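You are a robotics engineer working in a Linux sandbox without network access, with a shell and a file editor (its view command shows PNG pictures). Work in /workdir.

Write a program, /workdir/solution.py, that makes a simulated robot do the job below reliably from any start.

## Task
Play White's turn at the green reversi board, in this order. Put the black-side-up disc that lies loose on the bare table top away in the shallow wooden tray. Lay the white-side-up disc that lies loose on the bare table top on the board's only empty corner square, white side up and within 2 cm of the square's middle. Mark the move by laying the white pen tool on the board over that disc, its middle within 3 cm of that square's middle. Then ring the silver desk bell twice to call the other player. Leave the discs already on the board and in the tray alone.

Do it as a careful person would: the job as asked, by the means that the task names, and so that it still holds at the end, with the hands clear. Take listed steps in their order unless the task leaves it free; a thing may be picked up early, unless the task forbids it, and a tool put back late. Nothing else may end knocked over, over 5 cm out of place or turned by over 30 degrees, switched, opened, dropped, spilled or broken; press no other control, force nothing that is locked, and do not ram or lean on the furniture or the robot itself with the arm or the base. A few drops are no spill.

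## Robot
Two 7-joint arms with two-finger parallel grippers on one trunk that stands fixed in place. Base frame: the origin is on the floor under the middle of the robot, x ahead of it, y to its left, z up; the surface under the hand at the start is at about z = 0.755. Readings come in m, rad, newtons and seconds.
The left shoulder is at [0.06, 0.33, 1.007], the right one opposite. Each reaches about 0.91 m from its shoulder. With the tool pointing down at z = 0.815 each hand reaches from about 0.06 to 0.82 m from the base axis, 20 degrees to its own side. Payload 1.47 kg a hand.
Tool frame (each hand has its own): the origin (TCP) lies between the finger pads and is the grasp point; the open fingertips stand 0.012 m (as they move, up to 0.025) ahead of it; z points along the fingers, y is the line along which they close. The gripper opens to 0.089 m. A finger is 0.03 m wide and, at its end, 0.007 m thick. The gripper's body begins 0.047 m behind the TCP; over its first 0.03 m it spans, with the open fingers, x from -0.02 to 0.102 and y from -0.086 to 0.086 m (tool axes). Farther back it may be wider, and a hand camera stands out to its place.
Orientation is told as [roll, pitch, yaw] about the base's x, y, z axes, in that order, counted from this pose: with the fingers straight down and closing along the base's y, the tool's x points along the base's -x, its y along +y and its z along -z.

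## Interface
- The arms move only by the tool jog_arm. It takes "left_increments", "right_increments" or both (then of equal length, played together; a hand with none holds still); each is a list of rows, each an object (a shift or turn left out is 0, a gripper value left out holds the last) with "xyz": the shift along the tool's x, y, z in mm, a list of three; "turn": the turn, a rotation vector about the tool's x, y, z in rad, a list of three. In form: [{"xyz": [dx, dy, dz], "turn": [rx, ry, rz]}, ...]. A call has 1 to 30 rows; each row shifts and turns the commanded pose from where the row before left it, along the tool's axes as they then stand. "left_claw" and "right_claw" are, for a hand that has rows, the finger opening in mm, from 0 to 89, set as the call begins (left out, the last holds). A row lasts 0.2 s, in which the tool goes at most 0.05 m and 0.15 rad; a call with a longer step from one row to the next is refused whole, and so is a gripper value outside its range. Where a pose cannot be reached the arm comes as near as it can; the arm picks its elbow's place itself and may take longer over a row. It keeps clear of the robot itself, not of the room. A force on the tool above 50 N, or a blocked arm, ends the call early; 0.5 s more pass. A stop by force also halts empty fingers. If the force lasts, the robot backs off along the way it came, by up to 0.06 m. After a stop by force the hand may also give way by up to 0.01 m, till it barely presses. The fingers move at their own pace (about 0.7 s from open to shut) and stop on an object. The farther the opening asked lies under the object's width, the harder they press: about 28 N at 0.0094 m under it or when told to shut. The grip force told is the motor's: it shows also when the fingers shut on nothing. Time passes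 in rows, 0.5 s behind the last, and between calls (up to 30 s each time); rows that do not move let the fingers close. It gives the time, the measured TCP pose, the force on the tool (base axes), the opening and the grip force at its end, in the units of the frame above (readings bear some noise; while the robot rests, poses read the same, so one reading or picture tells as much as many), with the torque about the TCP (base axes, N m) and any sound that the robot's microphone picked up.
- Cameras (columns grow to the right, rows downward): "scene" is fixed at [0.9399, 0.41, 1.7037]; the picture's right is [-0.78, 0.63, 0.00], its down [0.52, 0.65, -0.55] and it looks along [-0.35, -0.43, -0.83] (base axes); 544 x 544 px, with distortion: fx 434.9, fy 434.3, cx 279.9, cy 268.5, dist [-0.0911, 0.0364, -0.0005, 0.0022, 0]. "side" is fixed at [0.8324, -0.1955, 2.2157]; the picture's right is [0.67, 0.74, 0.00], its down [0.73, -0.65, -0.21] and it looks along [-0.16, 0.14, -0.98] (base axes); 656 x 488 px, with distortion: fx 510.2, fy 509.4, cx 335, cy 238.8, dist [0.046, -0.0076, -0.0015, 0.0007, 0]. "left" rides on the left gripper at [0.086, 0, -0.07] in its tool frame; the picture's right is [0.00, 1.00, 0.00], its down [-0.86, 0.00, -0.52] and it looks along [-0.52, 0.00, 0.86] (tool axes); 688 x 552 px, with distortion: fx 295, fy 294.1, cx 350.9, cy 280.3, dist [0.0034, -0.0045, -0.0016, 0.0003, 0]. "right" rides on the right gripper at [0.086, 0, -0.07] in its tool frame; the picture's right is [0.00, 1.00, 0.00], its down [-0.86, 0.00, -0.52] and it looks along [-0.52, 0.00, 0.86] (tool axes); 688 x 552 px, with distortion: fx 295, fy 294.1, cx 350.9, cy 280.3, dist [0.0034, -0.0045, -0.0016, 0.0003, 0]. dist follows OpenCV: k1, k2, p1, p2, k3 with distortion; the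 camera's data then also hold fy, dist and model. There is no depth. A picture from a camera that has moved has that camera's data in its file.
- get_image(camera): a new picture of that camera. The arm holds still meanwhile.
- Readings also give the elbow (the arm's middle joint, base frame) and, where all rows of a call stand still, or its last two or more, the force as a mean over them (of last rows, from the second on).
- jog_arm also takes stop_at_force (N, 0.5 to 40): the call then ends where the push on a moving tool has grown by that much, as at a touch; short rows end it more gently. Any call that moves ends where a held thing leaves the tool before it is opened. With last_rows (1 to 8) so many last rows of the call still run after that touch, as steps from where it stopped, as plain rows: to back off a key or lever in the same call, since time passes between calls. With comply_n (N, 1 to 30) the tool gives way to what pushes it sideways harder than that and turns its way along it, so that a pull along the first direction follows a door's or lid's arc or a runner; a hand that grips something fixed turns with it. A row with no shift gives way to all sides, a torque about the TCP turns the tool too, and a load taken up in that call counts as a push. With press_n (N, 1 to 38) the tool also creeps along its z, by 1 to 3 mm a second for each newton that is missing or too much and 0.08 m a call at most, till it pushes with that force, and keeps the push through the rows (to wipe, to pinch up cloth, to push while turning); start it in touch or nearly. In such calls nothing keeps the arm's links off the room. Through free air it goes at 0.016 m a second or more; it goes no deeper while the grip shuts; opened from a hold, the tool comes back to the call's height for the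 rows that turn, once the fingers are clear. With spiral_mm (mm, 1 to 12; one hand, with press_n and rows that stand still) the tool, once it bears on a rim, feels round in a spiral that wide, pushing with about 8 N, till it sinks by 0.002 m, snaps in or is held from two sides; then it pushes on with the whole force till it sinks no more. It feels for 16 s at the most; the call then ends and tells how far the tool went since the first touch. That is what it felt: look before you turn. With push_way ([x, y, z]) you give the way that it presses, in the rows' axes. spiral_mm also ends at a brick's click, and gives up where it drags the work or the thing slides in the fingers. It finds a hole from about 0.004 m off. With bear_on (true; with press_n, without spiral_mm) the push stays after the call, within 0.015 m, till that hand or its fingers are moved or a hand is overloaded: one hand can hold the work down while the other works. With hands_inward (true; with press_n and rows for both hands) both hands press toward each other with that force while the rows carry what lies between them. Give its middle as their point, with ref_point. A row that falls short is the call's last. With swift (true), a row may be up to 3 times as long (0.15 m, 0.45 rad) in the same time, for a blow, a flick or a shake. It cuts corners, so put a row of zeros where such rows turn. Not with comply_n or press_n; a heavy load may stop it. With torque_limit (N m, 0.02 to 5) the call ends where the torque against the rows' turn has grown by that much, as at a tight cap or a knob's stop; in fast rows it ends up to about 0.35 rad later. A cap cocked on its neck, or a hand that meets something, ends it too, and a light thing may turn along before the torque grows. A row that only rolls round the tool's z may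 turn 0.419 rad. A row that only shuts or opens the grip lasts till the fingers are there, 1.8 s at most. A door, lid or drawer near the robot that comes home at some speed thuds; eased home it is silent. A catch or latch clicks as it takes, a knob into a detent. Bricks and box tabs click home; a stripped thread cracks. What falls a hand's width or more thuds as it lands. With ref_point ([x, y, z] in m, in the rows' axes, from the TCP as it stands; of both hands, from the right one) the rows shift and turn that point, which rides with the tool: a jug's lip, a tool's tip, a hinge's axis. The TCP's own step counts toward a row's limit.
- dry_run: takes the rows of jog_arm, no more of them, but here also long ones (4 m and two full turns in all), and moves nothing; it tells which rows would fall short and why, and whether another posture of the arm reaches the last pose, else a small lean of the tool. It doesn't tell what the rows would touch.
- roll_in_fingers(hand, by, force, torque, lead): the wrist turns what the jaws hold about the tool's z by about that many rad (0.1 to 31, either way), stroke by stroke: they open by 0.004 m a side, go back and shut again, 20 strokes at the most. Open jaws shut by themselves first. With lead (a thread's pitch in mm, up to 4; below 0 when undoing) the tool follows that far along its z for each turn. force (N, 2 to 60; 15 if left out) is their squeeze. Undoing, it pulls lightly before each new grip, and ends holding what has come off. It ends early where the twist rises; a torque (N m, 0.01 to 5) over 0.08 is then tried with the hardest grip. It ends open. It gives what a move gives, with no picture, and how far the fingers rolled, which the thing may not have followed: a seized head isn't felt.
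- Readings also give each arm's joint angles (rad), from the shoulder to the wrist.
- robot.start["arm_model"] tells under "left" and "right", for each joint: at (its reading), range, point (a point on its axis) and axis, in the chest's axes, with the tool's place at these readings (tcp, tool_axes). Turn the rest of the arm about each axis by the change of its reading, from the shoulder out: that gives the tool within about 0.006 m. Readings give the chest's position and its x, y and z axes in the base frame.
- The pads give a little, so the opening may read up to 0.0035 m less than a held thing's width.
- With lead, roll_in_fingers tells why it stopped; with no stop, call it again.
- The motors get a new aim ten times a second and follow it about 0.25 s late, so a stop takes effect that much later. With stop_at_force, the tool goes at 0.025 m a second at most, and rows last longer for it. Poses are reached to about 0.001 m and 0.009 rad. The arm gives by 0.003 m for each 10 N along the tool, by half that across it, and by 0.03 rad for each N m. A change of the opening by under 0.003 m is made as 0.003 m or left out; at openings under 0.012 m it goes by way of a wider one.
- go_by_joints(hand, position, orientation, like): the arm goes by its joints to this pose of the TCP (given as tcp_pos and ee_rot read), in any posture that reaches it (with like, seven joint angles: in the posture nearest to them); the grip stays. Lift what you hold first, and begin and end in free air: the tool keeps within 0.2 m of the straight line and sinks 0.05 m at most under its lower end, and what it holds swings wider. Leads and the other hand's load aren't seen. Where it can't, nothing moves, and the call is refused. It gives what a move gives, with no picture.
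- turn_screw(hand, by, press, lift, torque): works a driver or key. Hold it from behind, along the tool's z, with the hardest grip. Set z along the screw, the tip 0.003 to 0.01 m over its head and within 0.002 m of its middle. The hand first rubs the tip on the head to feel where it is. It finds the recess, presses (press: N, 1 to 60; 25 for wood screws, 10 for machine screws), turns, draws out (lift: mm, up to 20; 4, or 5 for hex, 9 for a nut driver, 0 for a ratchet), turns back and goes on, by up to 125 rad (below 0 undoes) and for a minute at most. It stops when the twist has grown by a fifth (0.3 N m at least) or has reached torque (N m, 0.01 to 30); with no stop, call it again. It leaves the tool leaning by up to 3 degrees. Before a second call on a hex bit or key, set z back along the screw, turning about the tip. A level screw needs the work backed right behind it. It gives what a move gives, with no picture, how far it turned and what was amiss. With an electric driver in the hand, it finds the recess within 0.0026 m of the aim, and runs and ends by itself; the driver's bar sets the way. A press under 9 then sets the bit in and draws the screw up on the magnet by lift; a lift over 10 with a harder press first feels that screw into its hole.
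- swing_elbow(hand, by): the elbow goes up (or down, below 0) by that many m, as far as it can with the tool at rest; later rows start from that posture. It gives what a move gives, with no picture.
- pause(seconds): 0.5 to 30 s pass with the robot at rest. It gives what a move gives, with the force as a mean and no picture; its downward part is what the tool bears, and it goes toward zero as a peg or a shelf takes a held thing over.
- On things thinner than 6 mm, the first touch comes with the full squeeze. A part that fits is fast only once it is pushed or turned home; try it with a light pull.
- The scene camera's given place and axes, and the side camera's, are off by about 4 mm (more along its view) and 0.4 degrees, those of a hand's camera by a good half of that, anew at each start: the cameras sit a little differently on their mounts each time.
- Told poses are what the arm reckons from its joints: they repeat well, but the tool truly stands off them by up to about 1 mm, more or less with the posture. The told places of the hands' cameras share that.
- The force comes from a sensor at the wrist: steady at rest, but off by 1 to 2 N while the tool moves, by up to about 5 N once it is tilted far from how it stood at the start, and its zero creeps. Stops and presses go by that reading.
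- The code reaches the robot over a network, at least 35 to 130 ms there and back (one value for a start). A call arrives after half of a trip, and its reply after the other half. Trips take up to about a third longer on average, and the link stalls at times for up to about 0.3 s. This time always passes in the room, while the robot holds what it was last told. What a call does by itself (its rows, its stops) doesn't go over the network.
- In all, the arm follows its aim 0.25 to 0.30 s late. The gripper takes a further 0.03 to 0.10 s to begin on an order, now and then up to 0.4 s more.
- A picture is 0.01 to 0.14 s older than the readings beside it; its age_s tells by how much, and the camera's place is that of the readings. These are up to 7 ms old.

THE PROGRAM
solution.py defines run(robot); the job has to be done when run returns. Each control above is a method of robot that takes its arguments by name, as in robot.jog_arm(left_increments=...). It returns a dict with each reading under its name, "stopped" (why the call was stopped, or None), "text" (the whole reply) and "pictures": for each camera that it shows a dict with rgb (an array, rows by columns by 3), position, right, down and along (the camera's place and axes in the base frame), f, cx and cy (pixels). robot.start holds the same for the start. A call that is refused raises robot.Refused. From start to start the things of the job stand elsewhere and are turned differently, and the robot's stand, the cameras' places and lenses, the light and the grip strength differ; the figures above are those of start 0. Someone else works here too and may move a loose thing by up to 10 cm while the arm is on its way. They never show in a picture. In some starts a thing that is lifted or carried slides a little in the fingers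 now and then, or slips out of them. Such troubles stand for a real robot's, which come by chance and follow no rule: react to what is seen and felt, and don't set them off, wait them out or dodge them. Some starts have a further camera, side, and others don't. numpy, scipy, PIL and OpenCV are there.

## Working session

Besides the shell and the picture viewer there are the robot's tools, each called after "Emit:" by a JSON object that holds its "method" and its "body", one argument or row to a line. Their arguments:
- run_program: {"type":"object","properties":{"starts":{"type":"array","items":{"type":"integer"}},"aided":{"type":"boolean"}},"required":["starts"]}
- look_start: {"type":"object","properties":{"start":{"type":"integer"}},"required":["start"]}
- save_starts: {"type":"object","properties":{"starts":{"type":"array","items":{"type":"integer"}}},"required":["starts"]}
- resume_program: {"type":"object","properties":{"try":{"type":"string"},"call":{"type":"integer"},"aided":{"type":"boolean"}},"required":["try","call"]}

Start 0 reads:
clock: 0.0
left_tcp_pos: [0.4568, 0.3158, 0.981]
left_ee_rot: [0.002, -0.002, -0.002]
left_ft_force: [0.0, 0.0, 0.0]
left_torque: [0.0, 0.0, 0.0]
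left_width: 0.0888
left_grip_force: 0.0
left_joint angles: [-1.192, -0.572, 1.042, 2.238, 0.513, 1.257, 2.742]
left_elbow: [0.0521, 0.1872, 1.2679]
right_tcp_pos: [0.5665, -0.0993, 0.9612]
right_ee_rot: [0.0, 0.0, 0.0]
right_ft_force: [0.0, 0.0, 0.0]
right_torque: [0.0, 0.0, 0.0]
right_width: 0.0888
right_grip_force: 0.0
right_joint angles: [-0.216, 0.386, 0.764, 1.676, -0.284, 1.196, -2.524]
right_elbow: [0.2101, -0.3259, 1.264]
chest position: [0.0, -0.0001, 1.0069]
chest axes: [[1.0, -0.0002, 0.0], [0.0002, 1.0, 0.0], [0.0, 0.0, 1.0]]
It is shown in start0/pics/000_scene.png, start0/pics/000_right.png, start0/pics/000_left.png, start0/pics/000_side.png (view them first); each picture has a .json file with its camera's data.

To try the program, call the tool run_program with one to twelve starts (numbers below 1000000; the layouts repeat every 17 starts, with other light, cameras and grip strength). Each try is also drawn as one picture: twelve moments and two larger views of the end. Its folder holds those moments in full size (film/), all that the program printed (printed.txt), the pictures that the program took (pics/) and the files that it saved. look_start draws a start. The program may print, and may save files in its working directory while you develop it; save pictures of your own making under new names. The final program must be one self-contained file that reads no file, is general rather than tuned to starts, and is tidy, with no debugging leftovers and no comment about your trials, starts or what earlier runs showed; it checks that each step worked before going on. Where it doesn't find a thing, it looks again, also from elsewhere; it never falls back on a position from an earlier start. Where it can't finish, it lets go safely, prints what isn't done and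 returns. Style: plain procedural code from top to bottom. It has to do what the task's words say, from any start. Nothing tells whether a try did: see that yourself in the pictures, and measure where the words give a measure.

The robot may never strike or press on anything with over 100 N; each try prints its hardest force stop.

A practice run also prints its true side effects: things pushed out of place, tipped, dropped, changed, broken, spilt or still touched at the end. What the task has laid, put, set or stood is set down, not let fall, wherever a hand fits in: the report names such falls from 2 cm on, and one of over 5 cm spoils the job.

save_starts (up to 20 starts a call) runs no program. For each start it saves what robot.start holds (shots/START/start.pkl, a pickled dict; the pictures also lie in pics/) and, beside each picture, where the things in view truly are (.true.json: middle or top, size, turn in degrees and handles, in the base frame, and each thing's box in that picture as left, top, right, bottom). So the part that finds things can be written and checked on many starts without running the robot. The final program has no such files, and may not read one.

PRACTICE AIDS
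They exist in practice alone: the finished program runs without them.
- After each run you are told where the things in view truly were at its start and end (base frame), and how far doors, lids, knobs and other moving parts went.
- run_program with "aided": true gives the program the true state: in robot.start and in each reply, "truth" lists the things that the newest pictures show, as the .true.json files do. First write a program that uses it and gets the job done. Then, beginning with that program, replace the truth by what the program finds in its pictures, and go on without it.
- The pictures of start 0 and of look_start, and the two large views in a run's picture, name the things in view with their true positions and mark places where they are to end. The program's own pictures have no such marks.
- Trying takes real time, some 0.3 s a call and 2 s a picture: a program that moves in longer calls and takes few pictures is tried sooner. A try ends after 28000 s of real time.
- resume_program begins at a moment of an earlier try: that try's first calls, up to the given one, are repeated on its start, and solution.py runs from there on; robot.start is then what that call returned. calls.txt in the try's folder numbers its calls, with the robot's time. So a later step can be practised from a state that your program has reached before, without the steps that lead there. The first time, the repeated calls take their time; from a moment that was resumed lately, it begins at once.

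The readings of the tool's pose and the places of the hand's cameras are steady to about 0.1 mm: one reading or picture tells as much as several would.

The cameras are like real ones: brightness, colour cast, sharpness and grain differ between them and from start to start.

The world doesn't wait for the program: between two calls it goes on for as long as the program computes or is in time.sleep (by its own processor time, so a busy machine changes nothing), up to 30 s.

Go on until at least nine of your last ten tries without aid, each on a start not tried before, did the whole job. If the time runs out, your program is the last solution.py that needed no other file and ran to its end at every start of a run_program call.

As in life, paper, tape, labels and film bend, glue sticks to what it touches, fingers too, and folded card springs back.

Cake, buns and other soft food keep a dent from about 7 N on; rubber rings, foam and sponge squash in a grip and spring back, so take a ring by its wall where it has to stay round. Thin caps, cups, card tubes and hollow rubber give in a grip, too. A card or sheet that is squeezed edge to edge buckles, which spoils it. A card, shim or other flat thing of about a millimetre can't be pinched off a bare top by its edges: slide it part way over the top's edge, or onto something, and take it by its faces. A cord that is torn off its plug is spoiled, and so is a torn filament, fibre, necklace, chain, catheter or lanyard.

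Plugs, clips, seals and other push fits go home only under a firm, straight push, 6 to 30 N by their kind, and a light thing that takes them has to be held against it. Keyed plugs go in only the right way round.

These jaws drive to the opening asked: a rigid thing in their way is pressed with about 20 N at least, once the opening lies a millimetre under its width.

```bash
cd /workdir; ls -laR . | head -50; cat start0/pics/*.json; nproc; free -g; python3 -c "import numpy, scipy, cv2, PIL; print(numpy.__version__, scipy.__version__, cv2.__version__, PIL.__version__)"; python3 --version
```

```text
.:
total 16
drwxr-xr-x  4 agent agent 4096 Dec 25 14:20 .
drwxr-xr-x 22 root  root  4096 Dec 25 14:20 ..
drwxr-xr-x  2 agent agent 4096 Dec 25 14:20 pics
drwxr-xr-x  3 agent agent 4096 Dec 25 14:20 start0

./pics:
total 8
drwxr-xr-x 2 agent agent 4096 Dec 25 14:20 .
drwxr-xr-x 4 agent agent 4096 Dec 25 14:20 ..

./start0:
total 12
drwxr-xr-x 3 agent agent 4096 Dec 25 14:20 .
drwxr-xr-x 4 agent agent 4096 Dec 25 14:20 ..
drwxr-xr-x 2 agent agent 4096 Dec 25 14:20 pics

./start0/pics:
total 2048
drwxr-xr-x 2 agent agent   4096 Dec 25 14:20 .
drwxr-xr-x 3 agent agent   4096 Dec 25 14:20 ..
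-rw-r--r-- 1 agent agent    273 Jan  1  1970 000_left.json
-rw-r--r-- 1 agent agent 582534 Jan  1  1970 000_left.png
-rw-r--r-- 1 agent agent    273 Jan  1  1970 000_right.json
-rw-r--r-- 1 agent agent 544981 Jan  1  1970 000_right.png
-rw-r--r-- 1 agent agent    275 Jan  1  1970 000_scene.json
-rw-r--r-- 1 agent agent 465046 Jan  1  1970 000_scene.png
-rw-r--r-- 1 agent agent    276 Jan  1  1970 000_side.json
-rw-r--r-- 1 agent agent 468310 Jan  1  1970 000_side.png
{"position": [0.3719, 0.315, 1.0511], "right": [-0.0001, 1.0, 0.0011], "down": [0.8546, -0.0006, 0.5193], "along": [0.5193, 0.001, -0.8546], "f": 295.0, "cx": 350.9, "cy": 280.3, "fy": 294.1, "dist": [0.0034, -0.0045, -0.0016, 0.0003, 0], "model": "radial", "age_s": 0.099}{"position": [0.4798, -0.1, 1.0311], "right": [-0.0014, 1.0, -0.0007], "down": [0.8554, 0.0016, 0.5179], "along": [0.5179, 0.0001, -0.8554], "f": 295.0, "cx": 350.9, "cy": 280.3, "fy": 294.1, "dist": [0.0034, -0.0045, -0.0016, 0.0003, 0], "model": "radial", "age_s": 0.086}{"position": [0.9399, 0.41, 1.7037], "right": [-0.7795, 0.6264, 0.0], "down": [0.5225, 0.6503, -0.5514], "along": [-0.3454, -0.4299, -0.8342], "f": 434.9, "cx": 279.9, "cy": 268.5, "fy": 434.3, "dist": [-0.0911, 0.0364, -0.0005, 0.0022, 0], "model": "radial", "age_s": 0.101}{"position": [0.8324, -0.1955, 2.2157], "right": [0.6687, 0.7435, 0.0], "down": [0.7271, -0.6539, -0.2092], "along": [-0.1555, 0.1399, -0.9779], "f": 510.2, "cx": 335.0, "cy": 238.8, "fy": 509.4, "dist": [0.046, -0.0076, -0.0015, 0.0007, 0], "model": "radial", "age_s": 0.101}2
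               total        used        free      shared  buff/cache   available
Mem:               3           0           3           0           0           3
Swap:              0           0           0
2.3.5 1.16.1 4.12.0 12.3.0
Python 3.13.15
```

View /workdir/start0/pics/000_scene.png

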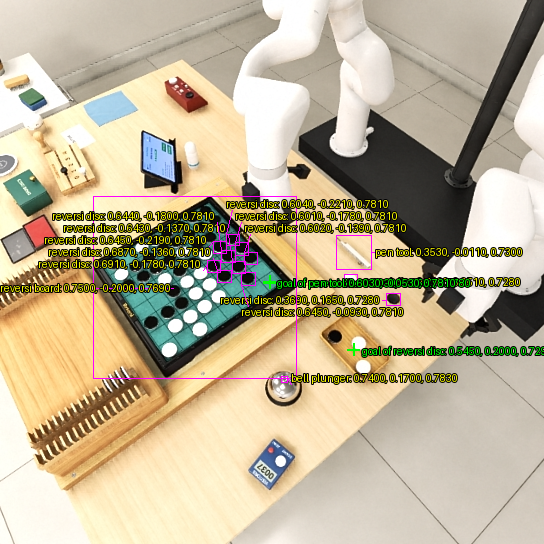

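View /workdir/start0/pics/000_right.png

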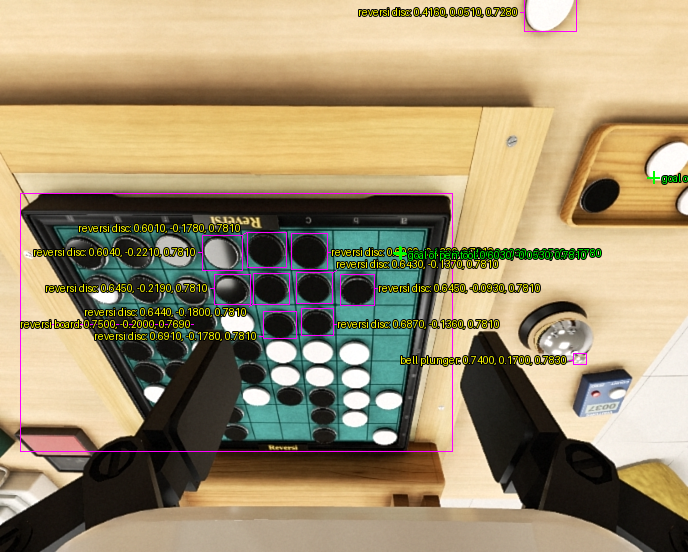

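View /workdir/start0/pics/000_left.png

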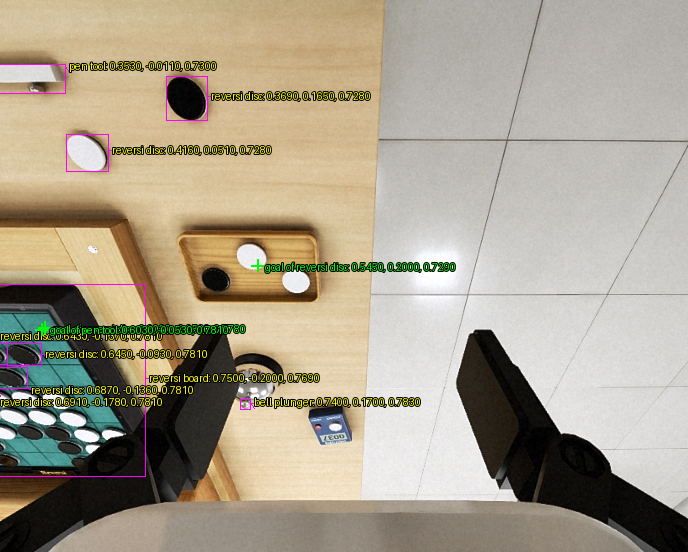

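View /workdir/start0/pics/000_side.png

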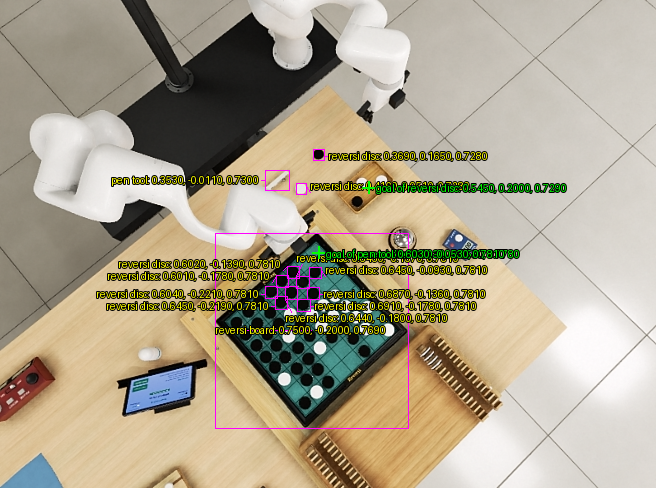

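Emit:
{"method": "save_starts", "body": {
  "starts": [0,1,2,3,4,5,6,7,8,9,10,11,12,13,14,15,16]
}}

```text
shots/0: start.pkl, pics/000_scene.true.json, pics/000_right.true.json, pics/000_left.true.json, pics/000_side.true.json
shots/1: start.pkl, pics/000_scene.true.json, pics/000_right.true.json, pics/000_left.true.json, pics/000_side.true.json
shots/2: start.pkl, pics/000_scene.true.json, pics/000_right.true.json, pics/000_left.true.json, pics/000_side.true.json
shots/3: start.pkl, pics/000_scene.true.json, pics/000_right.true.json, pics/000_left.true.json, pics/000_side.true.json
shots/4: start.pkl, pics/000_scene.true.json, pics/000_right.true.json, pics/000_left.true.json, pics/000_side.true.json
shots/5: start.pkl, pics/000_scene.true.json, pics/000_right.true.json, pics/000_left.true.json, pics/000_side.true.json
shots/6: start.pkl, pics/000_scene.true.json, pics/000_right.true.json, pics/000_left.true.json, pics/000_side.true.json
shots/7: start.pkl, pics/000_scene.true.json, pics/000_right.true.json, pics/000_left.true.json, pics/000_side.true.json
shots/8: start.pkl, pics/000_scene.true.json, pics/000_right.true.json, pics/000_left.true.json, pics/000_side.true.json
shots/9: start.pkl, pics/000_scene.true.json, pics/000_right.true.json, pics/000_left.true.json, pics/000_side.true.json
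shots/10: start.pkl, pics/000_scene.true.json, pics/000_right.true.json, pics/000_left.true.json, pics/000_side.true.json
shots/11: start.pkl, pics/000_scene.true.json, pics/000_right.true.json, pics/000_left.true.json, pics/000_side.true.json
shots/12: start.pkl, pics/000_scene.true.json, pics/000_right.true.json, pics/000_left.true.json, pics/000_side.true.json
shots/13: start.pkl, pics/000_scene.true.json, pics/000_right.true.json, pics/000_left.true.json, pics/000_side.true.json
shots/14: start.pkl, pics/000_scene.true.json, pics/000_right.true.json, pics/000_left.true.json, pics/000_side.true.json
shots/15: start.pkl, pics/000_scene.true.json, pics/000_right.true.json, pics/000_left.true.json, pics/000_side.true.json
shots/16: start.pkl, pics/000_scene.true.json, pics/000_right.true.json, pics/000_left.true.json, pics/000_side.true.json
```

```bash
cd /workdir; ls shots/0 shots/0/pics; for c in scene right left side; do cat shots/0/pics/000_$c.true.json; echo; done; python3 -c "
import pickle
d=pickle.load(open('shots/0/start.pkl','rb'))
for k,v in d.items():
    if k=='pictures':
        for c,p in v.items(): print(c,{a:(b if a!='rgb' else b.shape) for a,b in p.items()})
    else: print(k,v)
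"
```

```text
shots/0:
pics
start.pkl

shots/0/pics:
000_left.json
000_left.png
000_left.true.json
000_right.json
000_right.png
000_right.true.json
000_scene.json
000_scene.png
000_scene.true.json
000_side.json
000_side.png
000_side.true.json
{"time_s": 0.0, "things": [{"name": "reversi disc", "centre": [0.369, 0.165, 0.728], "size": [0.034, 0.034, 0.006], "yaw": 121.0, "tilt": 0, "foot_top_z": [0.724, 0.731], "box": [386, 293, 400, 305]}, {"name": "disc tray", "top": [0.545, 0.2, 0.729], "size": [0.15, 0.086], "yaw": -90.0}, {"name": "reversi disc", "centre": [0.416, 0.051, 0.728], "size": [0.034, 0.034, 0.006], "yaw": 37.0, "tilt": 0, "foot_top_z": [0.724, 0.731], "box": [344, 274, 357, 285]}, {"name": "board square a eight", "top": [0.603, -0.053, 0.778], "size": [0.042, 0.042], "yaw": -90.0}, {"name": "pen tool", "centre": [0.353, -0.011, 0.73], "size": [0.135, 0.02, 0.011], "yaw": -90.0, "tilt": 0, "foot_top_z": [0.724, 0.736], "box": [336, 235, 371, 269]}, {"name": "reversi board", "centre": [0.75, -0.2, 0.769], "size": [0.388, 0.388, 0.03], "yaw": -90.0, "tilt": 0, "foot_top_z": [0.754, 0.784], "box": [93, 196, 296, 378]}, {"name": "bell plunger", "centre": [0.74, 0.17, 0.783], "moves": "slides", "axis": [0.0, 0.0, -1.0], "now": -0.0, "shut_open": [0.0, 0.005], "box": [281, 376, 287, 382]}, {"name": "reversi disc", "centre": [0.602, -0.139, 0.781], "size": [0.034, 0.034, 0.006], "yaw": 78.0, "tilt": 0, "foot_top_z": [0.778, 0.784], "box": [244, 252, 257, 264]}, {"name": "reversi disc", "centre": [0.645, -0.093, 0.781], "size": [0.034, 0.034, 0.006], "yaw": 179.0, "tilt": 0, "foot_top_z": [0.778, 0.784], "box": [241, 272, 255, 285]}, {"name": "reversi disc", "centre": [0.643, -0.137, 0.781], "size": [0.034, 0.034, 0.006], "yaw": -70.0, "tilt": 0, "foot_top_z": [0.778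, 0.784], "box": [232, 261, 245, 273]}, {"name": "reversi disc", "centre": [0.601, -0.178, 0.781], "size": [0.034, 0.034, 0.006], "yaw": -171.0, "tilt": 0, "foot_top_z": [0.778, 0.784], "box": [235, 242, 248, 255]}, {"name": "reversi disc", "centre": [0.644, -0.18, 0.781], "size": [0.034, 0.034, 0.006], "yaw": 41.0, "tilt": 0, "foot_top_z": [0.778, 0.784], "box": [221, 250, 235, 262]}, {"name": "reversi disc", "centre": [0.687, -0.136, 0.781], "size": [0.034, 0.034, 0.006], "yaw": 142.0, "tilt": 0, "foot_top_z": [0.778, 0.784], "box": [217, 270, 231, 282]}, {"name": "reversi disc", "centre": [0.604, -0.221, 0.781], "size": [0.034, 0.034, 0.006], "yaw": -60.0, "tilt": 0, "foot_top_z": [0.778, 0.784], "box": [226, 234, 239, 245]}, {"name": "reversi disc", "centre": [0.645, -0.219, 0.781], "size": [0.034, 0.034, 0.006], "yaw": 115.0, "tilt": 0, "foot_top_z": [0.778, 0.784], "box": [213, 241, 226, 253]}, {"name": "reversi disc", "centre": [0.691, -0.178, 0.781], "size": [0.034, 0.034, 0.006], "yaw": -144.0, "tilt": 0, "foot_top_z": [0.778, 0.784], "box": [207, 260, 220, 272]}]}
{"time_s": 0.0, "things": [{"name": "reversi disc", "centre": [0.369, 0.165, 0.728], "size": [0.034, 0.034, 0.006], "yaw": 121.0, "tilt": 0, "foot_top_z": [0.724, 0.731]}, {"name": "disc tray", "top": [0.545, 0.2, 0.729], "size": [0.15, 0.086], "yaw": -90.0}, {"name": "reversi disc", "centre": [0.416, 0.051, 0.728], "size": [0.034, 0.034, 0.006], "yaw": 37.0, "tilt": 0, "foot_top_z": [0.724, 0.731], "box": [524, -8, 576, 31]}, {"name": "board square a eight", "top": [0.603, -0.053, 0.778], "size": [0.042, 0.042], "yaw": -90.0}, {"name": "pen tool", "centre": [0.353, -0.011, 0.73], "size": [0.135, 0.02, 0.011], "yaw": -90.0, "tilt": 0, "foot_top_z": [0.724, 0.736]}, {"name": "reversi board", "centre":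 [0.75, -0.2, 0.769], "size": [0.388, 0.388, 0.03], "yaw": -90.0, "tilt": 0, "foot_top_z": [0.754, 0.784], "box": [20, 193, 452, 451]}, {"name": "bell plunger", "centre": [0.74, 0.17, 0.783], "moves": "slides", "axis": [0.0, 0.0, -1.0], "now": -0.0, "shut_open": [0.0, 0.005], "box": [573, 353, 586, 364]}, {"name": "reversi disc", "centre": [0.602, -0.139, 0.781], "size": [0.034, 0.034, 0.006], "yaw": 78.0, "tilt": 0, "foot_top_z": [0.778, 0.784], "box": [291, 233, 327, 269]}, {"name": "reversi disc", "centre": [0.645, -0.093, 0.781], "size": [0.034, 0.034, 0.006], "yaw": 179.0, "tilt": 0, "foot_top_z": [0.778, 0.784], "box": [340, 274, 374, 305]}, {"name": "reversi disc", "centre": [0.643, -0.137, 0.781], "size": [0.034, 0.034, 0.006], "yaw": -70.0, "tilt": 0, "foot_top_z": [0.778, 0.784], "box": [296, 272, 332, 303]}, {"name": "reversi disc", "centre": [0.601, -0.178, 0.781], "size": [0.034, 0.034, 0.006], "yaw": -171.0, "tilt": 0, "foot_top_z": [0.778, 0.784], "box": [247, 232, 286, 267]}, {"name": "reversi disc", "centre": [0.644, -0.18, 0.781], "size": [0.034, 0.034, 0.006], "yaw": 41.0, "tilt": 0, "foot_top_z": [0.778, 0.784], "box": [253, 273, 289, 304]}, {"name": "reversi disc", "centre": [0.687, -0.136, 0.781], "size": [0.034, 0.034, 0.006], "yaw": 142.0, "tilt": 0, "foot_top_z": [0.778, 0.784], "box": [301, 308, 333, 335]}, {"name": "reversi disc", "centre": [0.604, -0.221, 0.781], "size": [0.034, 0.034, 0.006], "yaw": -60.0, "tilt": 0, "foot_top_z": [0.778, 0.784], "box": [202, 235, 242, 270]}, {"name": "reversi disc", "centre": [0.645, -0.219, 0.781], "size": [0.034, 0.034, 0.006], "yaw": 115.0, "tilt": 0, "foot_top_z": [0.778, 0.784], "box": [214, 274, 250, 304]}, {"name": "reversi disc", "centre": [0.691, -0.178, 0.781], "size": [0.034, 0.034, 0.006], "yaw":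 -144.0, "tilt": 0, "foot_top_z": [0.778, 0.784], "box": [263, 311, 296, 338]}]}
{"time_s": 0.0, "things": [{"name": "reversi disc", "centre": [0.369, 0.165, 0.728], "size": [0.034, 0.034, 0.006], "yaw": 121.0, "tilt": 0, "foot_top_z": [0.724, 0.731], "box": [166, 76, 207, 120]}, {"name": "disc tray", "top": [0.545, 0.2, 0.729], "size": [0.15, 0.086], "yaw": -90.0}, {"name": "reversi disc", "centre": [0.416, 0.051, 0.728], "size": [0.034, 0.034, 0.006], "yaw": 37.0, "tilt": 0, "foot_top_z": [0.724, 0.731], "box": [66, 134, 108, 171]}, {"name": "board square a eight", "top": [0.603, -0.053, 0.778], "size": [0.042, 0.042], "yaw": -90.0}, {"name": "pen tool", "centre": [0.353, -0.011, 0.73], "size": [0.135, 0.02, 0.011], "yaw": -90.0, "tilt": 0, "foot_top_z": [0.724, 0.736], "box": [-8, 64, 65, 93]}, {"name": "reversi board", "centre": [0.75, -0.2, 0.769], "size": [0.388, 0.388, 0.03], "yaw": -90.0, "tilt": 0, "foot_top_z": [0.754, 0.784], "box": [-9, 284, 145, 476]}, {"name": "bell plunger", "centre": [0.74, 0.17, 0.783], "moves": "slides", "axis": [0.0, 0.0, -1.0], "now": -0.0, "shut_open": [0.0, 0.005], "box": [240, 399, 250, 409]}, {"name": "reversi disc", "centre": [0.602, -0.139, 0.781], "size": [0.034, 0.034, 0.006], "yaw": 78.0, "tilt": 0, "foot_top_z": [0.778, 0.784]}, {"name": "reversi disc", "centre": [0.645, -0.093, 0.781], "size": [0.034, 0.034, 0.006], "yaw": 179.0, "tilt": 0, "foot_top_z": [0.778, 0.784], "box": [7, 343, 41, 365]}, {"name": "reversi disc", "centre": [0.643, -0.137, 0.781], "size": [0.034, 0.034, 0.006], "yaw": -70.0, "tilt": 0, "foot_top_z": [0.778, 0.784], "box": [-9, 343, 7, 364]}, {"name": "reversi disc", "centre": [0.601, -0.178, 0.781], "size": [0.034, 0.034, 0.006], "yaw": -171.0, "tilt": 0, "foot_top_z": [0.778, 0.784]}, {"name": "reversi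 disc", "centre": [0.644, -0.18, 0.781], "size": [0.034, 0.034, 0.006], "yaw": 41.0, "tilt": 0, "foot_top_z": [0.778, 0.784]}, {"name": "reversi disc", "centre": [0.687, -0.136, 0.781], "size": [0.034, 0.034, 0.006], "yaw": 142.0, "tilt": 0, "foot_top_z": [0.778, 0.784], "box": [-7, 367, 27, 388]}, {"name": "reversi disc", "centre": [0.604, -0.221, 0.781], "size": [0.034, 0.034, 0.006], "yaw": -60.0, "tilt": 0, "foot_top_z": [0.778, 0.784]}, {"name": "reversi disc", "centre": [0.645, -0.219, 0.781], "size": [0.034, 0.034, 0.006], "yaw": 115.0, "tilt": 0, "foot_top_z": [0.778, 0.784]}, {"name": "reversi disc", "centre": [0.691, -0.178, 0.781], "size": [0.034, 0.034, 0.006], "yaw": -144.0, "tilt": 0, "foot_top_z": [0.778, 0.784], "box": [-8, 374, -2, 388]}]}
{"time_s": 0.0, "things": [{"name": "reversi disc", "centre": [0.369, 0.165, 0.728], "size": [0.034, 0.034, 0.006], "yaw": 121.0, "tilt": 0, "foot_top_z": [0.724, 0.731], "box": [313, 149, 324, 160]}, {"name": "disc tray", "top": [0.545, 0.2, 0.729], "size": [0.15, 0.086], "yaw": -90.0}, {"name": "reversi disc", "centre": [0.416, 0.051, 0.728], "size": [0.034, 0.034, 0.006], "yaw": 37.0, "tilt": 0, "foot_top_z": [0.724, 0.731], "box": [296, 183, 306, 194]}, {"name": "board square a eight", "top": [0.603, -0.053, 0.778], "size": [0.042, 0.042], "yaw": -90.0}, {"name": "pen tool", "centre": [0.353, -0.011, 0.73], "size": [0.135, 0.02, 0.011], "yaw": -90.0, "tilt": 0, "foot_top_z": [0.724, 0.736], "box": [265, 170, 289, 190]}, {"name": "reversi board", "centre": [0.75, -0.2, 0.769], "size": [0.388, 0.388, 0.03], "yaw": -90.0, "tilt": 0, "foot_top_z": [0.754, 0.784], "box": [215, 233, 408, 428]}, {"name": "bell plunger", "centre": [0.74, 0.17, 0.783], "moves": "slides", "axis": [0.0, 0.0, -1.0], "now": -0.0, "shut_open": [0.0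, 0.005]}, {"name": "reversi disc", "centre": [0.602, -0.139, 0.781], "size": [0.034, 0.034, 0.006], "yaw": 78.0, "tilt": 0, "foot_top_z": [0.778, 0.784], "box": [287, 266, 299, 278]}, {"name": "reversi disc", "centre": [0.645, -0.093, 0.781], "size": [0.034, 0.034, 0.006], "yaw": 179.0, "tilt": 0, "foot_top_z": [0.778, 0.784], "box": [309, 267, 321, 278]}, {"name": "reversi disc", "centre": [0.643, -0.137, 0.781], "size": [0.034, 0.034, 0.006], "yaw": -70.0, "tilt": 0, "foot_top_z": [0.778, 0.784], "box": [296, 276, 309, 288]}, {"name": "reversi disc", "centre": [0.601, -0.178, 0.781], "size": [0.034, 0.034, 0.006], "yaw": -171.0, "tilt": 0, "foot_top_z": [0.778, 0.784], "box": [276, 275, 288, 287]}, {"name": "reversi disc", "centre": [0.644, -0.18, 0.781], "size": [0.034, 0.034, 0.006], "yaw": 41.0, "tilt": 0, "foot_top_z": [0.778, 0.784], "box": [285, 286, 297, 299]}, {"name": "reversi disc", "centre": [0.687, -0.136, 0.781], "size": [0.034, 0.034, 0.006], "yaw": 142.0, "tilt": 0, "foot_top_z": [0.778, 0.784], "box": [307, 287, 319, 299]}, {"name": "reversi disc", "centre": [0.604, -0.221, 0.781], "size": [0.034, 0.034, 0.006], "yaw": -60.0, "tilt": 0, "foot_top_z": [0.778, 0.784], "box": [265, 286, 277, 298]}, {"name": "reversi disc", "centre": [0.645, -0.219, 0.781], "size": [0.034, 0.034, 0.006], "yaw": 115.0, "tilt": 0, "foot_top_z": [0.778, 0.784], "box": [275, 296, 287, 309]}, {"name": "reversi disc", "centre": [0.691, -0.178, 0.781], "size": [0.034, 0.034, 0.006], "yaw": -144.0, "tilt": 0, "foot_top_z": [0.778, 0.784], "box": [297, 299, 310, 311]}]}
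stopped None
text clock: 0.0
left_tcp_pos: [0.4568, 0.3158, 0.981]
left_ee_rot: [0.002, -0.002, -0.002]
left_ft_force: [0.0, 0.0, 0.0]
left_torque: [0.0, 0.0, 0.0]
left_width: 0.0888
left_grip_force: 0.0
left_joint angles: [-1.192, -0.572, 1.042, 2.238, 0.513, 1.257, 2.742]
left_elbow: [0.0521, 0.1872, 1.2679]
right_tcp_pos: [0.5665, -0.0993, 0.9612]
right_ee_rot: [0.0, 0.0, 0.0]
right_ft_force: [0.0, 0.0, 0.0]
right_torque: [0.0, 0.0, 0.0]
right_width: 0.0888
right_grip_force: 0.0
right_joint angles: [-0.216, 0.386, 0.764, 1.676, -0.284, 1.196, -2.524]
right_elbow: [0.2101, -0.3259, 1.264]
chest position: [0.0, -0.0001, 1.0069]
chest axes: [[1.0, -0.0002, 0.0], [0.0002, 1.0, 0.0], [0.0, 0.0, 1.0]]
clock 0.0
left_tcp_pos [0.4568, 0.3158, 0.981]
left_ee_rot [0.002, -0.002, -0.002]
left_ft_force [0.0, 0.0, 0.0]
left_torque [0.0, 0.0, 0.0]
left_width 0.0888
left_grip_force 0.0
left_joint angles [-1.192, -0.572, 1.042, 2.238, 0.513, 1.257, 2.742]
left_elbow [0.0521, 0.1872, 1.2679]
right_tcp_pos [0.5665, -0.0993, 0.9612]
right_ee_rot [0.0, 0.0, 0.0]
right_ft_force [0.0, 0.0, 0.0]
right_torque [0.0, 0.0, 0.0]
right_width 0.0888
right_grip_force 0.0
right_joint angles [-0.216, 0.386, 0.764, 1.676, -0.284, 1.196, -2.524]
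right_elbow [0.2101, -0.3259, 1.264]
chest position [0.0, -0.0001, 1.0069]
chest axes [[1.0, -0.0002, 0.0], [0.0002, 1.0, 0.0], [0.0, 0.0, 1.0]]
scene {'position': array([0.9399, 0.41  , 1.7037]), 'right': array([-0.7795,  0.6264,  0.    ]), 'down': array([ 0.5225,  0.6503, -0.5514]), 'along': array([-0.3454, -0.4299, -0.8342]), 'f': 434.9, 'cx': 279.9, 'cy': 268.5, 'fy': 434.3, 'dist': array([-0.0911,  0.0364, -0.0005,  0.0022,  0.    ]), 'model': 'radial', 'age_s': 0.101, 'rgb': (544, 544, 3)}
right {'position': array([ 0.4798, -0.1   ,  1.0311]), 'right': array([-1.4e-03,  1.0e+00, -7.0e-04]), 'down': array([0.8554, 0.0016, 0.5179]), 'along': array([ 5.179e-01,  1.000e-04, -8.554e-01]), 'f': 295.0, 'cx': 350.9, 'cy': 280.3, 'fy': 294.1, 'dist': array([ 0.0034, -0.0045, -0.0016,  0.0003,  0.    ]), 'model': 'radial', 'age_s': 0.086, 'rgb': (552, 688, 3)}
left {'position': array([0.3719, 0.315 , 1.0511]), 'right': array([-1.0e-04,  1.0e+00,  1.1e-03]), 'down': array([ 8.546e-01, -6.000e-04,  5.193e-01]), 'along': array([ 0.5193,  0.001 , -0.8546]), 'f': 295.0, 'cx': 350.9, 'cy': 280.3, 'fy': 294.1, 'dist': array([ 0.0034, -0.0045, -0.0016,  0.0003,  0.    ]), 'model': 'radial', 'age_s': 0.099, 'rgb': (552, 688, 3)}
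side {'position': array([ 0.8324, -0.1955,  2.2157]), 'right': array([0.6687, 0.7435, 0.    ]), 'down': array([ 0.7271, -0.6539, -0.2092]), 'along': array([-0.1555,  0.1399, -0.9779]), 'f': 510.2, 'cx': 335.0, 'cy': 238.8, 'fy': 509.4, 'dist': array([ 0.046 , -0.0076, -0.0015,  0.0007,  0.    ]), 'model': 'radial', 'age_s': 0.101, 'rgb': (488, 656, 3)}
arm_model {'left': {'at': [-1.19241, -0.57177, 1.04283, 2.23716, 0.51225, 1.25751, 2.74156], 'range': [[-3.05433, 3.05433], [-2.02458, 2.05949], [-3.05433, 3.05433], [-0.05236, 3.15905], [-3.05433, 3.05433], [-1.65806, 3.10669], [-3.05433, 3.05433]], 'point': [[0.06, 0.33, 0.0], [0.06, 0.33, 0.0], [0.0014, 0.1827, 0.2464], [0.0518, 0.1866, 0.2607], [0.3861, 0.2861, 0.2204], [0.3861, 0.2861, 0.2204], [0.4564, 0.3157, 0.1236]], 'axis': [[0.0, 0.0, -1.0], [-0.9293, 0.3694, 0.0], [0.1999, 0.5028, -0.841], [-0.1998, 0.8612, 0.4674], [-0.8776, -0.3695, 0.3056], [-0.3878, 0.9217, 0.0007], [-0.0023, -0.0017, 1.0]], 'slides': [False, False, False, False, False, False, False], 'tcp': [0.4567, 0.316, -0.0262], 'tool_axes': [[-1.0, 0.0018, -0.0023], [0.0017, 1.0, 0.0017], [0.0023, 0.0017, -1.0]]}, 'right': {'at': [-0.21642, 0.38589, 0.7648, 1.67499, -0.28431, 1.1952, -2.5241], 'range': [[-3.05433, 3.05433], [-2.02458, 2.05949], [-3.05433, 3.05433], [-0.05236, 3.15905], [-3.05433, 3.05433], [-1.65806, 3.10669], [-3.05433, 3.05433]], 'point': [[0.06, -0.33, 0.0], [0.06, -0.33, 0.0], [0.1677, -0.3537, 0.2714], [0.2098, -0.3257, 0.2572], [0.5045, -0.1433, 0.2009], [0.5045, -0.1433, 0.2009], [0.5666, -0.0993, 0.1039]], 'axis': [[0.0, 0.0, 1.0], [0.2147, 0.9767, 0.0], [0.3677, -0.0808, 0.9264], [-0.4716, 0.8424, 0.2607], [0.7589, 0.5383, -0.3665], [-0.5786, 0.8156, -0.0003], [0.0006, 0.0, -1.0]], 'slides': [False, False, False, False, False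, False, False], 'tcp': [0.5667, -0.0993, -0.0459], 'tool_axes': [[-1.0, 0.0004, -0.0006], [0.0004, 1.0, 0.0], [0.0006, 0.0, -1.0]]}}
```

```bash
cd /workdir; cat > summ.py <<'E'
import pickle, json, sys, numpy as np
for s in map(int, sys.argv[1:]):
    d=pickle.load(open(f'shots/{s}/start.pkl','rb'))
    t=json.load(open(f'shots/{s}/pics/000_scene.true.json'))['things']
    print('==',s,list(d['pictures'].keys()),'L',d['left_tcp_pos'],d['left_ee_rot'],'R',d['right_tcp_pos'],d['right_ee_rot'], 'chest', d['chest position'])
    print('   scene',d['pictures']['scene']['position'],d['pictures']['scene']['f'],d['pictures']['scene']['rgb'].shape, 'hand', d['pictures']['left']['f'],d['pictures']['left']['rgb'].shape)
    for x in t[:7]:
        print('   ',x['name'],x.get('centre',x.get('top')),x.get('size'),x.get('yaw'),x.get('foot_top_z'))
E
python3 summ.py $(seq 0 16)
python3 - <<'E'
import pickle, numpy as np
from PIL import Image, ImageDraw
for g,rng in enumerate([range(0,6),range(6,12),range(12,17)]):
    W=Image.new('RGB',(3*600,2*600))
    for i,s in enumerate(rng):
        d=pickle.load(open(f'/workdir/shots/{s}/start.pkl','rb'))
        im=Image.fromarray(d['pictures']['scene']['rgb']); im.thumbnail((600,600))
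        ImageDraw.Draw(im).text((5,5),str(s),fill=(255,0,0))
        W.paste(im,((i%3)*600,(i//3)*600))
    W.save(f'/workdir/m{g}.png')
E
```

```text
== 0 ['scene', 'right', 'left', 'side'] L [0.4568, 0.3158, 0.981] [0.002, -0.002, -0.002] R [0.5665, -0.0993, 0.9612] [0.0, 0.0, 0.0] chest [0.0, -0.0001, 1.0069]
   scene [0.9399 0.41   1.7037] 434.9 (544, 544, 3) hand 295.0 (552, 688, 3)
    reversi disc [0.369, 0.165, 0.728] [0.034, 0.034, 0.006] 121.0 [0.724, 0.731]
    disc tray [0.545, 0.2, 0.729] [0.15, 0.086] -90.0 None
    reversi disc [0.416, 0.051, 0.728] [0.034, 0.034, 0.006] 37.0 [0.724, 0.731]
    board square a eight [0.603, -0.053, 0.778] [0.042, 0.042] -90.0 None
    pen tool [0.353, -0.011, 0.73] [0.135, 0.02, 0.011] -90.0 [0.724, 0.736]
    reversi board [0.75, -0.2, 0.769] [0.388, 0.388, 0.03] -90.0 [0.754, 0.784]
    bell plunger [0.74, 0.17, 0.783] None None None
== 1 ['scene', 'right', 'left', 'side'] L [0.4535, 0.3137, 1.0077] [0.0, -0.002, 0.0] R [0.3762, -0.1086, 1.0683] [0.0, 0.0, 0.0] chest [-0.0002, 0.0, 1.007]
   scene [1.3363 0.2201 1.4467] 418.8 (544, 544, 3) hand 295.0 (552, 688, 3)
    reversi disc [0.371, 0.164, 0.728] [0.034, 0.034, 0.006] 162.0 [0.724, 0.731]
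    disc tray [0.545, 0.2, 0.729] [0.15, 0.086] -90.0 None
    reversi disc [0.395, 0.056, 0.728] [0.034, 0.034, 0.006] 80.0 [0.724, 0.731]
    board square a eight [0.603, -0.053, 0.778] [0.042, 0.042] -90.0 None
    pen tool [0.333, -0.013, 0.73] [0.135, 0.02, 0.011] -90.0 [0.724, 0.736]
    reversi board [0.75, -0.2, 0.769] [0.388, 0.388, 0.03] -90.0 [0.754, 0.784]
    bell plunger [0.74, 0.17, 0.783] None None None
== 2 ['scene', 'right', 'left', 'side'] L [0.4228, 0.2634, 1.008] [0.0, 0.002, 0.0] R [0.4466, -0.1208, 1.0536] [0.0, 0.0, 0.0] chest [0.0001, -0.0001, 1.0072]
   scene [1.0572 0.3965 1.6148] 448.2 (544, 544, 3) hand 295.0 (552, 688, 3)
    reversi disc [0.349, 0.104, 0.728] [0.034, 0.034, 0.006] -145.0 [0.724, 0.731]
    disc tray [0.545, 0.2, 0.729] [0.15, 0.086] -90.0 None
    reversi disc [0.39, 0.05, 0.728] [0.034, 0.034, 0.006] -90.0 [0.724, 0.731]
    board square a eight [0.603, -0.053, 0.778] [0.042, 0.042] -90.0 None
    pen tool [0.315, -0.026, 0.73] [0.135, 0.02, 0.011] -90.0 [0.724, 0.736]
    reversi board [0.75, -0.2, 0.769] [0.388, 0.388, 0.03] -90.0 [0.754, 0.784]
    bell plunger [0.74, 0.17, 0.783] None None None
== 3 ['scene', 'right', 'left', 'side'] L [0.4078, 0.2191, 1.0695] [-0.002, -0.002, -0.002] R [0.4428, -0.1325, 1.0185] [-0.005, 0.003, -0.002] chest [-0.0002, 0.0002, 1.007]
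   scene [1.3014 0.0315 1.514 ] 447.1 (544, 544, 3) hand 295.0 (552, 688, 3)
    reversi disc [0.312, 0.094, 0.728] [0.034, 0.034, 0.006] 158.0 [0.724, 0.731]
    disc tray [0.545, 0.15, 0.729] [0.15, 0.086] -90.0 None
    reversi disc [0.39, 0.0, 0.728] [0.034, 0.034, 0.006] -90.0 [0.724, 0.731]
    board square a eight [0.603, -0.103, 0.778] [0.042, 0.042] -90.0 None
    pen tool [0.294, -0.071, 0.73] [0.135, 0.02, 0.011] -90.0 [0.724, 0.736]
    reversi board [0.75, -0.25, 0.769] [0.388, 0.388, 0.03] -90.0 [0.754, 0.784]
    bell plunger [0.74, 0.12, 0.783] None None None
== 4 ['scene', 'right', 'left', 'side'] L [0.4604, 0.2639, 0.9724] [-0.002, 0.0, 0.0] R [0.4358, -0.156, 0.9942] [0.0, 0.0, -0.002] chest [0.0002, -0.0001, 1.007]
   scene [1.2014 0.4552 1.4827] 428.9 (544, 544, 3) hand 295.0 (552, 688, 3)
    reversi disc [0.371, 0.109, 0.728] [0.034, 0.034, 0.006] -50.0 [0.724, 0.731]
    disc tray [0.595, 0.15, 0.729] [0.15, 0.086] -90.0 None
    reversi disc [0.464, 0.026, 0.728] [0.034, 0.034, 0.006] 43.0 [0.724, 0.731]
    board square a eight [0.653, -0.103, 0.778] [0.042, 0.042] -90.0 None
    pen tool [0.344, -0.071, 0.73] [0.135, 0.02, 0.011] -90.0 [0.724, 0.736]
    reversi board [0.8, -0.25, 0.769] [0.388, 0.388, 0.03] -90.0 [0.754, 0.784]
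    bell plunger [0.79, 0.12, 0.783] None None None
== 5 ['scene', 'right', 'left', 'side'] L [0.4253, 0.3224, 1.0268] [0.0, 0.0, 0.0] R [0.4489, -0.1132, 0.9916] [0.0, 0.0, 0.0] chest [-0.0001, -0.0, 1.007]
   scene [0.7873 0.5913 1.6562] 498.2 (544, 544, 3) hand 295.0 (552, 688, 3)
    reversi disc [0.448, 0.172, 0.728] [0.034, 0.034, 0.006] -108.0 [0.724, 0.731]
    disc tray [0.595, 0.2, 0.729] [0.15, 0.086] -90.0 None
    reversi disc [0.443, 0.027, 0.728] [0.034, 0.034, 0.006] -19.0 [0.724, 0.731]
    board square a eight [0.653, -0.053, 0.778] [0.042, 0.042] -90.0 None
    pen tool [0.372, -0.011, 0.73] [0.135, 0.02, 0.011] -90.0 [0.724, 0.736]
    reversi board [0.8, -0.2, 0.769] [0.388, 0.388, 0.03] -90.0 [0.754, 0.784]
    bell plunger [0.79, 0.17, 0.783] None None None
== 6 ['scene', 'right', 'left', 'side'] L [0.4662, 0.2339, 0.9964] [0.0, -0.002, 0.0] R [0.4485, -0.1143, 1.0057] [0.0, 0.0, -0.002] chest [0.0, -0.0, 1.0069]
   scene [1.3422 0.1896 1.4743] 427.1 (544, 544, 3) hand 295.0 (552, 688, 3)
    reversi disc [0.377, 0.124, 0.728] [0.034, 0.034, 0.006] 132.0 [0.724, 0.731]
    disc tray [0.595, 0.15, 0.729] [0.15, 0.086] -90.0 None
    reversi disc [0.44, 0.0, 0.728] [0.034, 0.034, 0.006] -90.0 [0.724, 0.731]
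    board square a eight [0.653, -0.103, 0.778] [0.042, 0.042] -90.0 None
    pen tool [0.323, -0.063, 0.73] [0.135, 0.02, 0.011] -90.0 [0.724, 0.736]
    reversi board [0.8, -0.25, 0.769] [0.388, 0.388, 0.03] -90.0 [0.754, 0.784]
    bell plunger [0.79, 0.12, 0.783] None None None
== 7 ['scene', 'right', 'left', 'side'] L [0.4459, 0.2935, 1.0294] [0.0, 0.0, 0.0] R [0.4398, -0.1433, 1.0592] [0.0, 0.0, 0.0] chest [-0.0001, 0.0, 1.0069]
   scene [1.2144 0.2564 1.5759] 414.3 (544, 544, 3) hand 295.0 (552, 688, 3)
    reversi disc [0.39, 0.11, 0.728] [0.034, 0.034, 0.006] -90.0 [0.724, 0.731]
    disc tray [0.545, 0.15, 0.729] [0.15, 0.086] -90.0 None
    reversi disc [0.425, 0.032, 0.728] [0.034, 0.034, 0.006] -82.0 [0.724, 0.731]
    board square a eight [0.603, -0.103, 0.778] [0.042, 0.042] -90.0 None
    pen tool [0.353, -0.051, 0.73] [0.135, 0.02, 0.011] -90.0 [0.724, 0.736]
    reversi board [0.75, -0.25, 0.769] [0.388, 0.388, 0.03] -90.0 [0.754, 0.784]
    bell plunger [0.74, 0.12, 0.783] None None None
== 8 ['scene', 'right', 'left', 'side'] L [0.4396, 0.144, 1.0565] [0.0, 0.0, 0.0] R [0.4884, -0.2169, 0.9853] [0.0, -0.002, 0.0] chest [0.0001, 0.0, 1.0069]
   scene [ 1.4173 -0.1453  1.9138] 667.7 (544, 544, 3) hand 295.0 (552, 688, 3)
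    reversi disc [0.353, 0.021, 0.728] [0.034, 0.034, 0.006] -146.0 [0.724, 0.731]
    disc tray [0.545, 0.1, 0.729] [0.15, 0.086] -90.0 None
    reversi disc [0.415, -0.051, 0.728] [0.034, 0.034, 0.006] -136.0 [0.724, 0.731]
    board square a eight [0.603, -0.153, 0.778] [0.042, 0.042] -90.0 None
    pen tool [0.338, -0.113, 0.73] [0.135, 0.02, 0.011] -90.0 [0.724, 0.736]
    reversi board [0.75, -0.3, 0.769] [0.388, 0.388, 0.03] -90.0 [0.754, 0.784]
    bell plunger [0.74, 0.07, 0.783] None None None
== 9 ['scene', 'right', 'left', 'side'] L [0.4089, 0.2166, 1.0513] [-0.002, 0.0, 0.0] R [0.4442, -0.1303, 1.0544] [0.0, 0.0, 0.0] chest [-0.0001, -0.0001, 1.007]
   scene [1.174  0.0528 1.6462] 451.0 (544, 544, 3) hand 295.0 (552, 688, 3)
    reversi disc [0.328, 0.127, 0.728] [0.034, 0.034, 0.006] 163.0 [0.724, 0.731]
    disc tray [0.545, 0.15, 0.729] [0.15, 0.086] -90.0 None
    reversi disc [0.406, 0.021, 0.728] [0.034, 0.034, 0.006] 176.0 [0.724, 0.731]
    board square a eight [0.603, -0.103, 0.778] [0.042, 0.042] -90.0 None
    pen tool [0.257, -0.073, 0.73] [0.135, 0.02, 0.011] -90.0 [0.724, 0.736]
    reversi board [0.75, -0.25, 0.769] [0.388, 0.388, 0.03] -90.0 [0.754, 0.784]
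    bell plunger [0.74, 0.12, 0.783] None None None
== 10 ['scene', 'right', 'left', 'side'] L [0.459, 0.2065, 1.0162] [0.0, 0.002, 0.0] R [0.4437, -0.1308, 1.026] [0.0, 0.0, 0.002] chest [-0.0, 0.0001, 1.007]
   scene [ 1.1357 -0.3021  1.6664] 426.1 (544, 544, 3) hand 295.0 (552, 688, 3)
    reversi disc [0.381, 0.132, 0.728] [0.034, 0.034, 0.006] 2.0 [0.724, 0.731]
    disc tray [0.545, 0.15, 0.729] [0.15, 0.086] -90.0 None
    reversi disc [0.448, 0.031, 0.728] [0.034, 0.034, 0.006] 123.0 [0.724, 0.731]
    board square a eight [0.603, -0.103, 0.778] [0.042, 0.042] -90.0 None
    pen tool [0.276, -0.07, 0.73] [0.135, 0.02, 0.011] -90.0 [0.724, 0.736]
    reversi board [0.75, -0.25, 0.769] [0.388, 0.388, 0.03] -90.0 [0.754, 0.784]
    bell plunger [0.74, 0.12, 0.783] None None None
== 11 ['scene', 'right', 'left', 'side'] L [0.4256, 0.1815, 1.0334] [0.0, -0.002, 0.0] R [0.4518, -0.1027, 1.0258] [0.002, -0.002, -0.002] chest [0.0, 0.0001, 1.007]
   scene [ 1.2915 -0.3616  1.9787] 581.9 (544, 544, 3) hand 295.0 (552, 688, 3)
    reversi disc [0.416, 0.129, 0.728] [0.034, 0.034, 0.006] -177.0 [0.724, 0.731]
    disc tray [0.545, 0.15, 0.729] [0.15, 0.086] -90.0 None
    reversi disc [0.394, -0.019, 0.728] [0.034, 0.034, 0.006] 109.0 [0.724, 0.731]
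    board square a eight [0.603, -0.103, 0.778] [0.042, 0.042] -90.0 None
    pen tool [0.277, -0.058, 0.73] [0.135, 0.02, 0.011] -90.0 [0.724, 0.736]
    reversi board [0.75, -0.25, 0.769] [0.388, 0.388, 0.03] -90.0 [0.754, 0.784]
    bell plunger [0.74, 0.12, 0.783] None None None
== 12 ['scene', 'right', 'left', 'side'] L [0.4523, 0.2745, 0.9749] [-0.002, -0.002, 0.002] R [0.4474, -0.1174, 1.0091] [0.0, 0.0, 0.0] chest [-0.0, 0.0, 1.0068]
   scene [ 1.1343 -0.0909  1.71  ] 505.7 (544, 544, 3) hand 295.0 (552, 688, 3)
    reversi disc [0.41, 0.133, 0.728] [0.034, 0.034, 0.006] 93.0 [0.724, 0.731]
    disc tray [0.545, 0.15, 0.729] [0.15, 0.086] -90.0 None
    reversi disc [0.392, -0.026, 0.728] [0.034, 0.034, 0.006] 124.0 [0.724, 0.731]
    board square a eight [0.603, -0.103, 0.778] [0.042, 0.042] -90.0 None
    pen tool [0.286, -0.061, 0.73] [0.135, 0.02, 0.011] -90.0 [0.724, 0.736]
    reversi board [0.75, -0.25, 0.769] [0.388, 0.388, 0.03] -90.0 [0.754, 0.784]
    bell plunger [0.74, 0.12, 0.783] None None None
== 13 ['scene', 'right', 'left', 'side'] L [0.3889, 0.2495, 1.069] [0.0, 0.0, -0.002] R [0.45, -0.1076, 1.001] [0.0, 0.0, 0.0] chest [0.0001, 0.0001, 1.0069]
   scene [1.3756 0.1486 1.4612] 416.7 (544, 544, 3) hand 295.0 (552, 688, 3)
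    reversi disc [0.412, 0.117, 0.728] [0.034, 0.034, 0.006] 152.0 [0.724, 0.731]
    disc tray [0.595, 0.15, 0.729] [0.15, 0.086] -90.0 None
    reversi disc [0.496, 0.047, 0.728] [0.034, 0.034, 0.006] 53.0 [0.724, 0.731]
    board square a eight [0.653, -0.103, 0.778] [0.042, 0.042] -90.0 None
    pen tool [0.384, -0.057, 0.73] [0.135, 0.02, 0.011] -90.0 [0.724, 0.736]
    reversi board [0.8, -0.25, 0.769] [0.388, 0.388, 0.03] -90.0 [0.754, 0.784]
    bell plunger [0.79, 0.12, 0.783] None None None
== 14 ['scene', 'right', 'left', 'side'] L [0.4732, 0.2477, 0.9956] [0.0, 0.0, 0.0] R [0.4156, -0.2031, 1.0298] [0.0, 0.0, 0.0] chest [-0.0002, 0.0001, 1.0071]
   scene [ 1.0703 -0.5061  1.7053] 418.2 (544, 544, 3) hand 295.0 (552, 688, 3)
    reversi disc [0.435, 0.081, 0.728] [0.034, 0.034, 0.006] 73.0 [0.724, 0.731]
    disc tray [0.595, 0.1, 0.729] [0.15, 0.086] -90.0 None
    reversi disc [0.449, -0.041, 0.728] [0.034, 0.034, 0.006] 92.0 [0.724, 0.731]
    board square a eight [0.653, -0.153, 0.778] [0.042, 0.042] -90.0 None
    pen tool [0.402, -0.115, 0.73] [0.135, 0.02, 0.011] -90.0 [0.724, 0.736]
    reversi board [0.8, -0.3, 0.769] [0.388, 0.388, 0.03] -90.0 [0.754, 0.784]
    bell plunger [0.79, 0.07, 0.783] None None None
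== 15 ['scene', 'right', 'left', 'side'] L [0.4318, 0.1675, 1.0684] [0.0, 0.0, 0.0] R [0.4371, -0.1517, 1.002] [0.0, -0.002, 0.002] chest [-0.0, -0.0001, 1.007]
   scene [ 0.9576 -0.8342  1.4493] 491.6 (544, 544, 3) hand 295.0 (552, 688, 3)
    reversi disc [0.313, 0.09, 0.728] [0.034, 0.034, 0.006] -119.0 [0.724, 0.731]
    disc tray [0.545, 0.15, 0.729] [0.15, 0.086] -90.0 None
    reversi disc [0.41, 0.001, 0.728] [0.034, 0.034, 0.006] 116.0 [0.724, 0.731]
    board square a eight [0.603, -0.103, 0.778] [0.042, 0.042] -90.0 None
    pen tool [0.294, -0.071, 0.73] [0.135, 0.02, 0.011] -90.0 [0.724, 0.736]
    reversi board [0.75, -0.25, 0.769] [0.388, 0.388, 0.03] -90.0 [0.754, 0.784]
    bell plunger [0.74, 0.12, 0.783] None None None
== 16 ['scene', 'right', 'left', 'side'] L [0.3967, 0.2392, 1.0618] [0.0, 0.0, 0.002] R [0.5817, -0.0817, 1.0464] [0.002, 0.0, 0.0] chest [-0.0, -0.0, 1.0071]
   scene [1.3072 0.3522 1.9206] 598.2 (544, 544, 3) hand 295.0 (552, 688, 3)
    reversi disc [0.358, 0.152, 0.728] [0.034, 0.034, 0.006] -86.0 [0.724, 0.731]
    disc tray [0.545, 0.2, 0.729] [0.15, 0.086] -90.0 None
    reversi disc [0.387, 0.042, 0.728] [0.034, 0.034, 0.006] 84.0 [0.724, 0.731]
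    board square a eight [0.603, -0.053, 0.778] [0.042, 0.042] -90.0 None
    pen tool [0.34, 0.0, 0.73] [0.135, 0.02, 0.011] -90.0 [0.724, 0.736]
    reversi board [0.75, -0.2, 0.769] [0.388, 0.388, 0.03] -90.0 [0.754, 0.784]
    bell plunger [0.74, 0.17, 0.783] None None None
```

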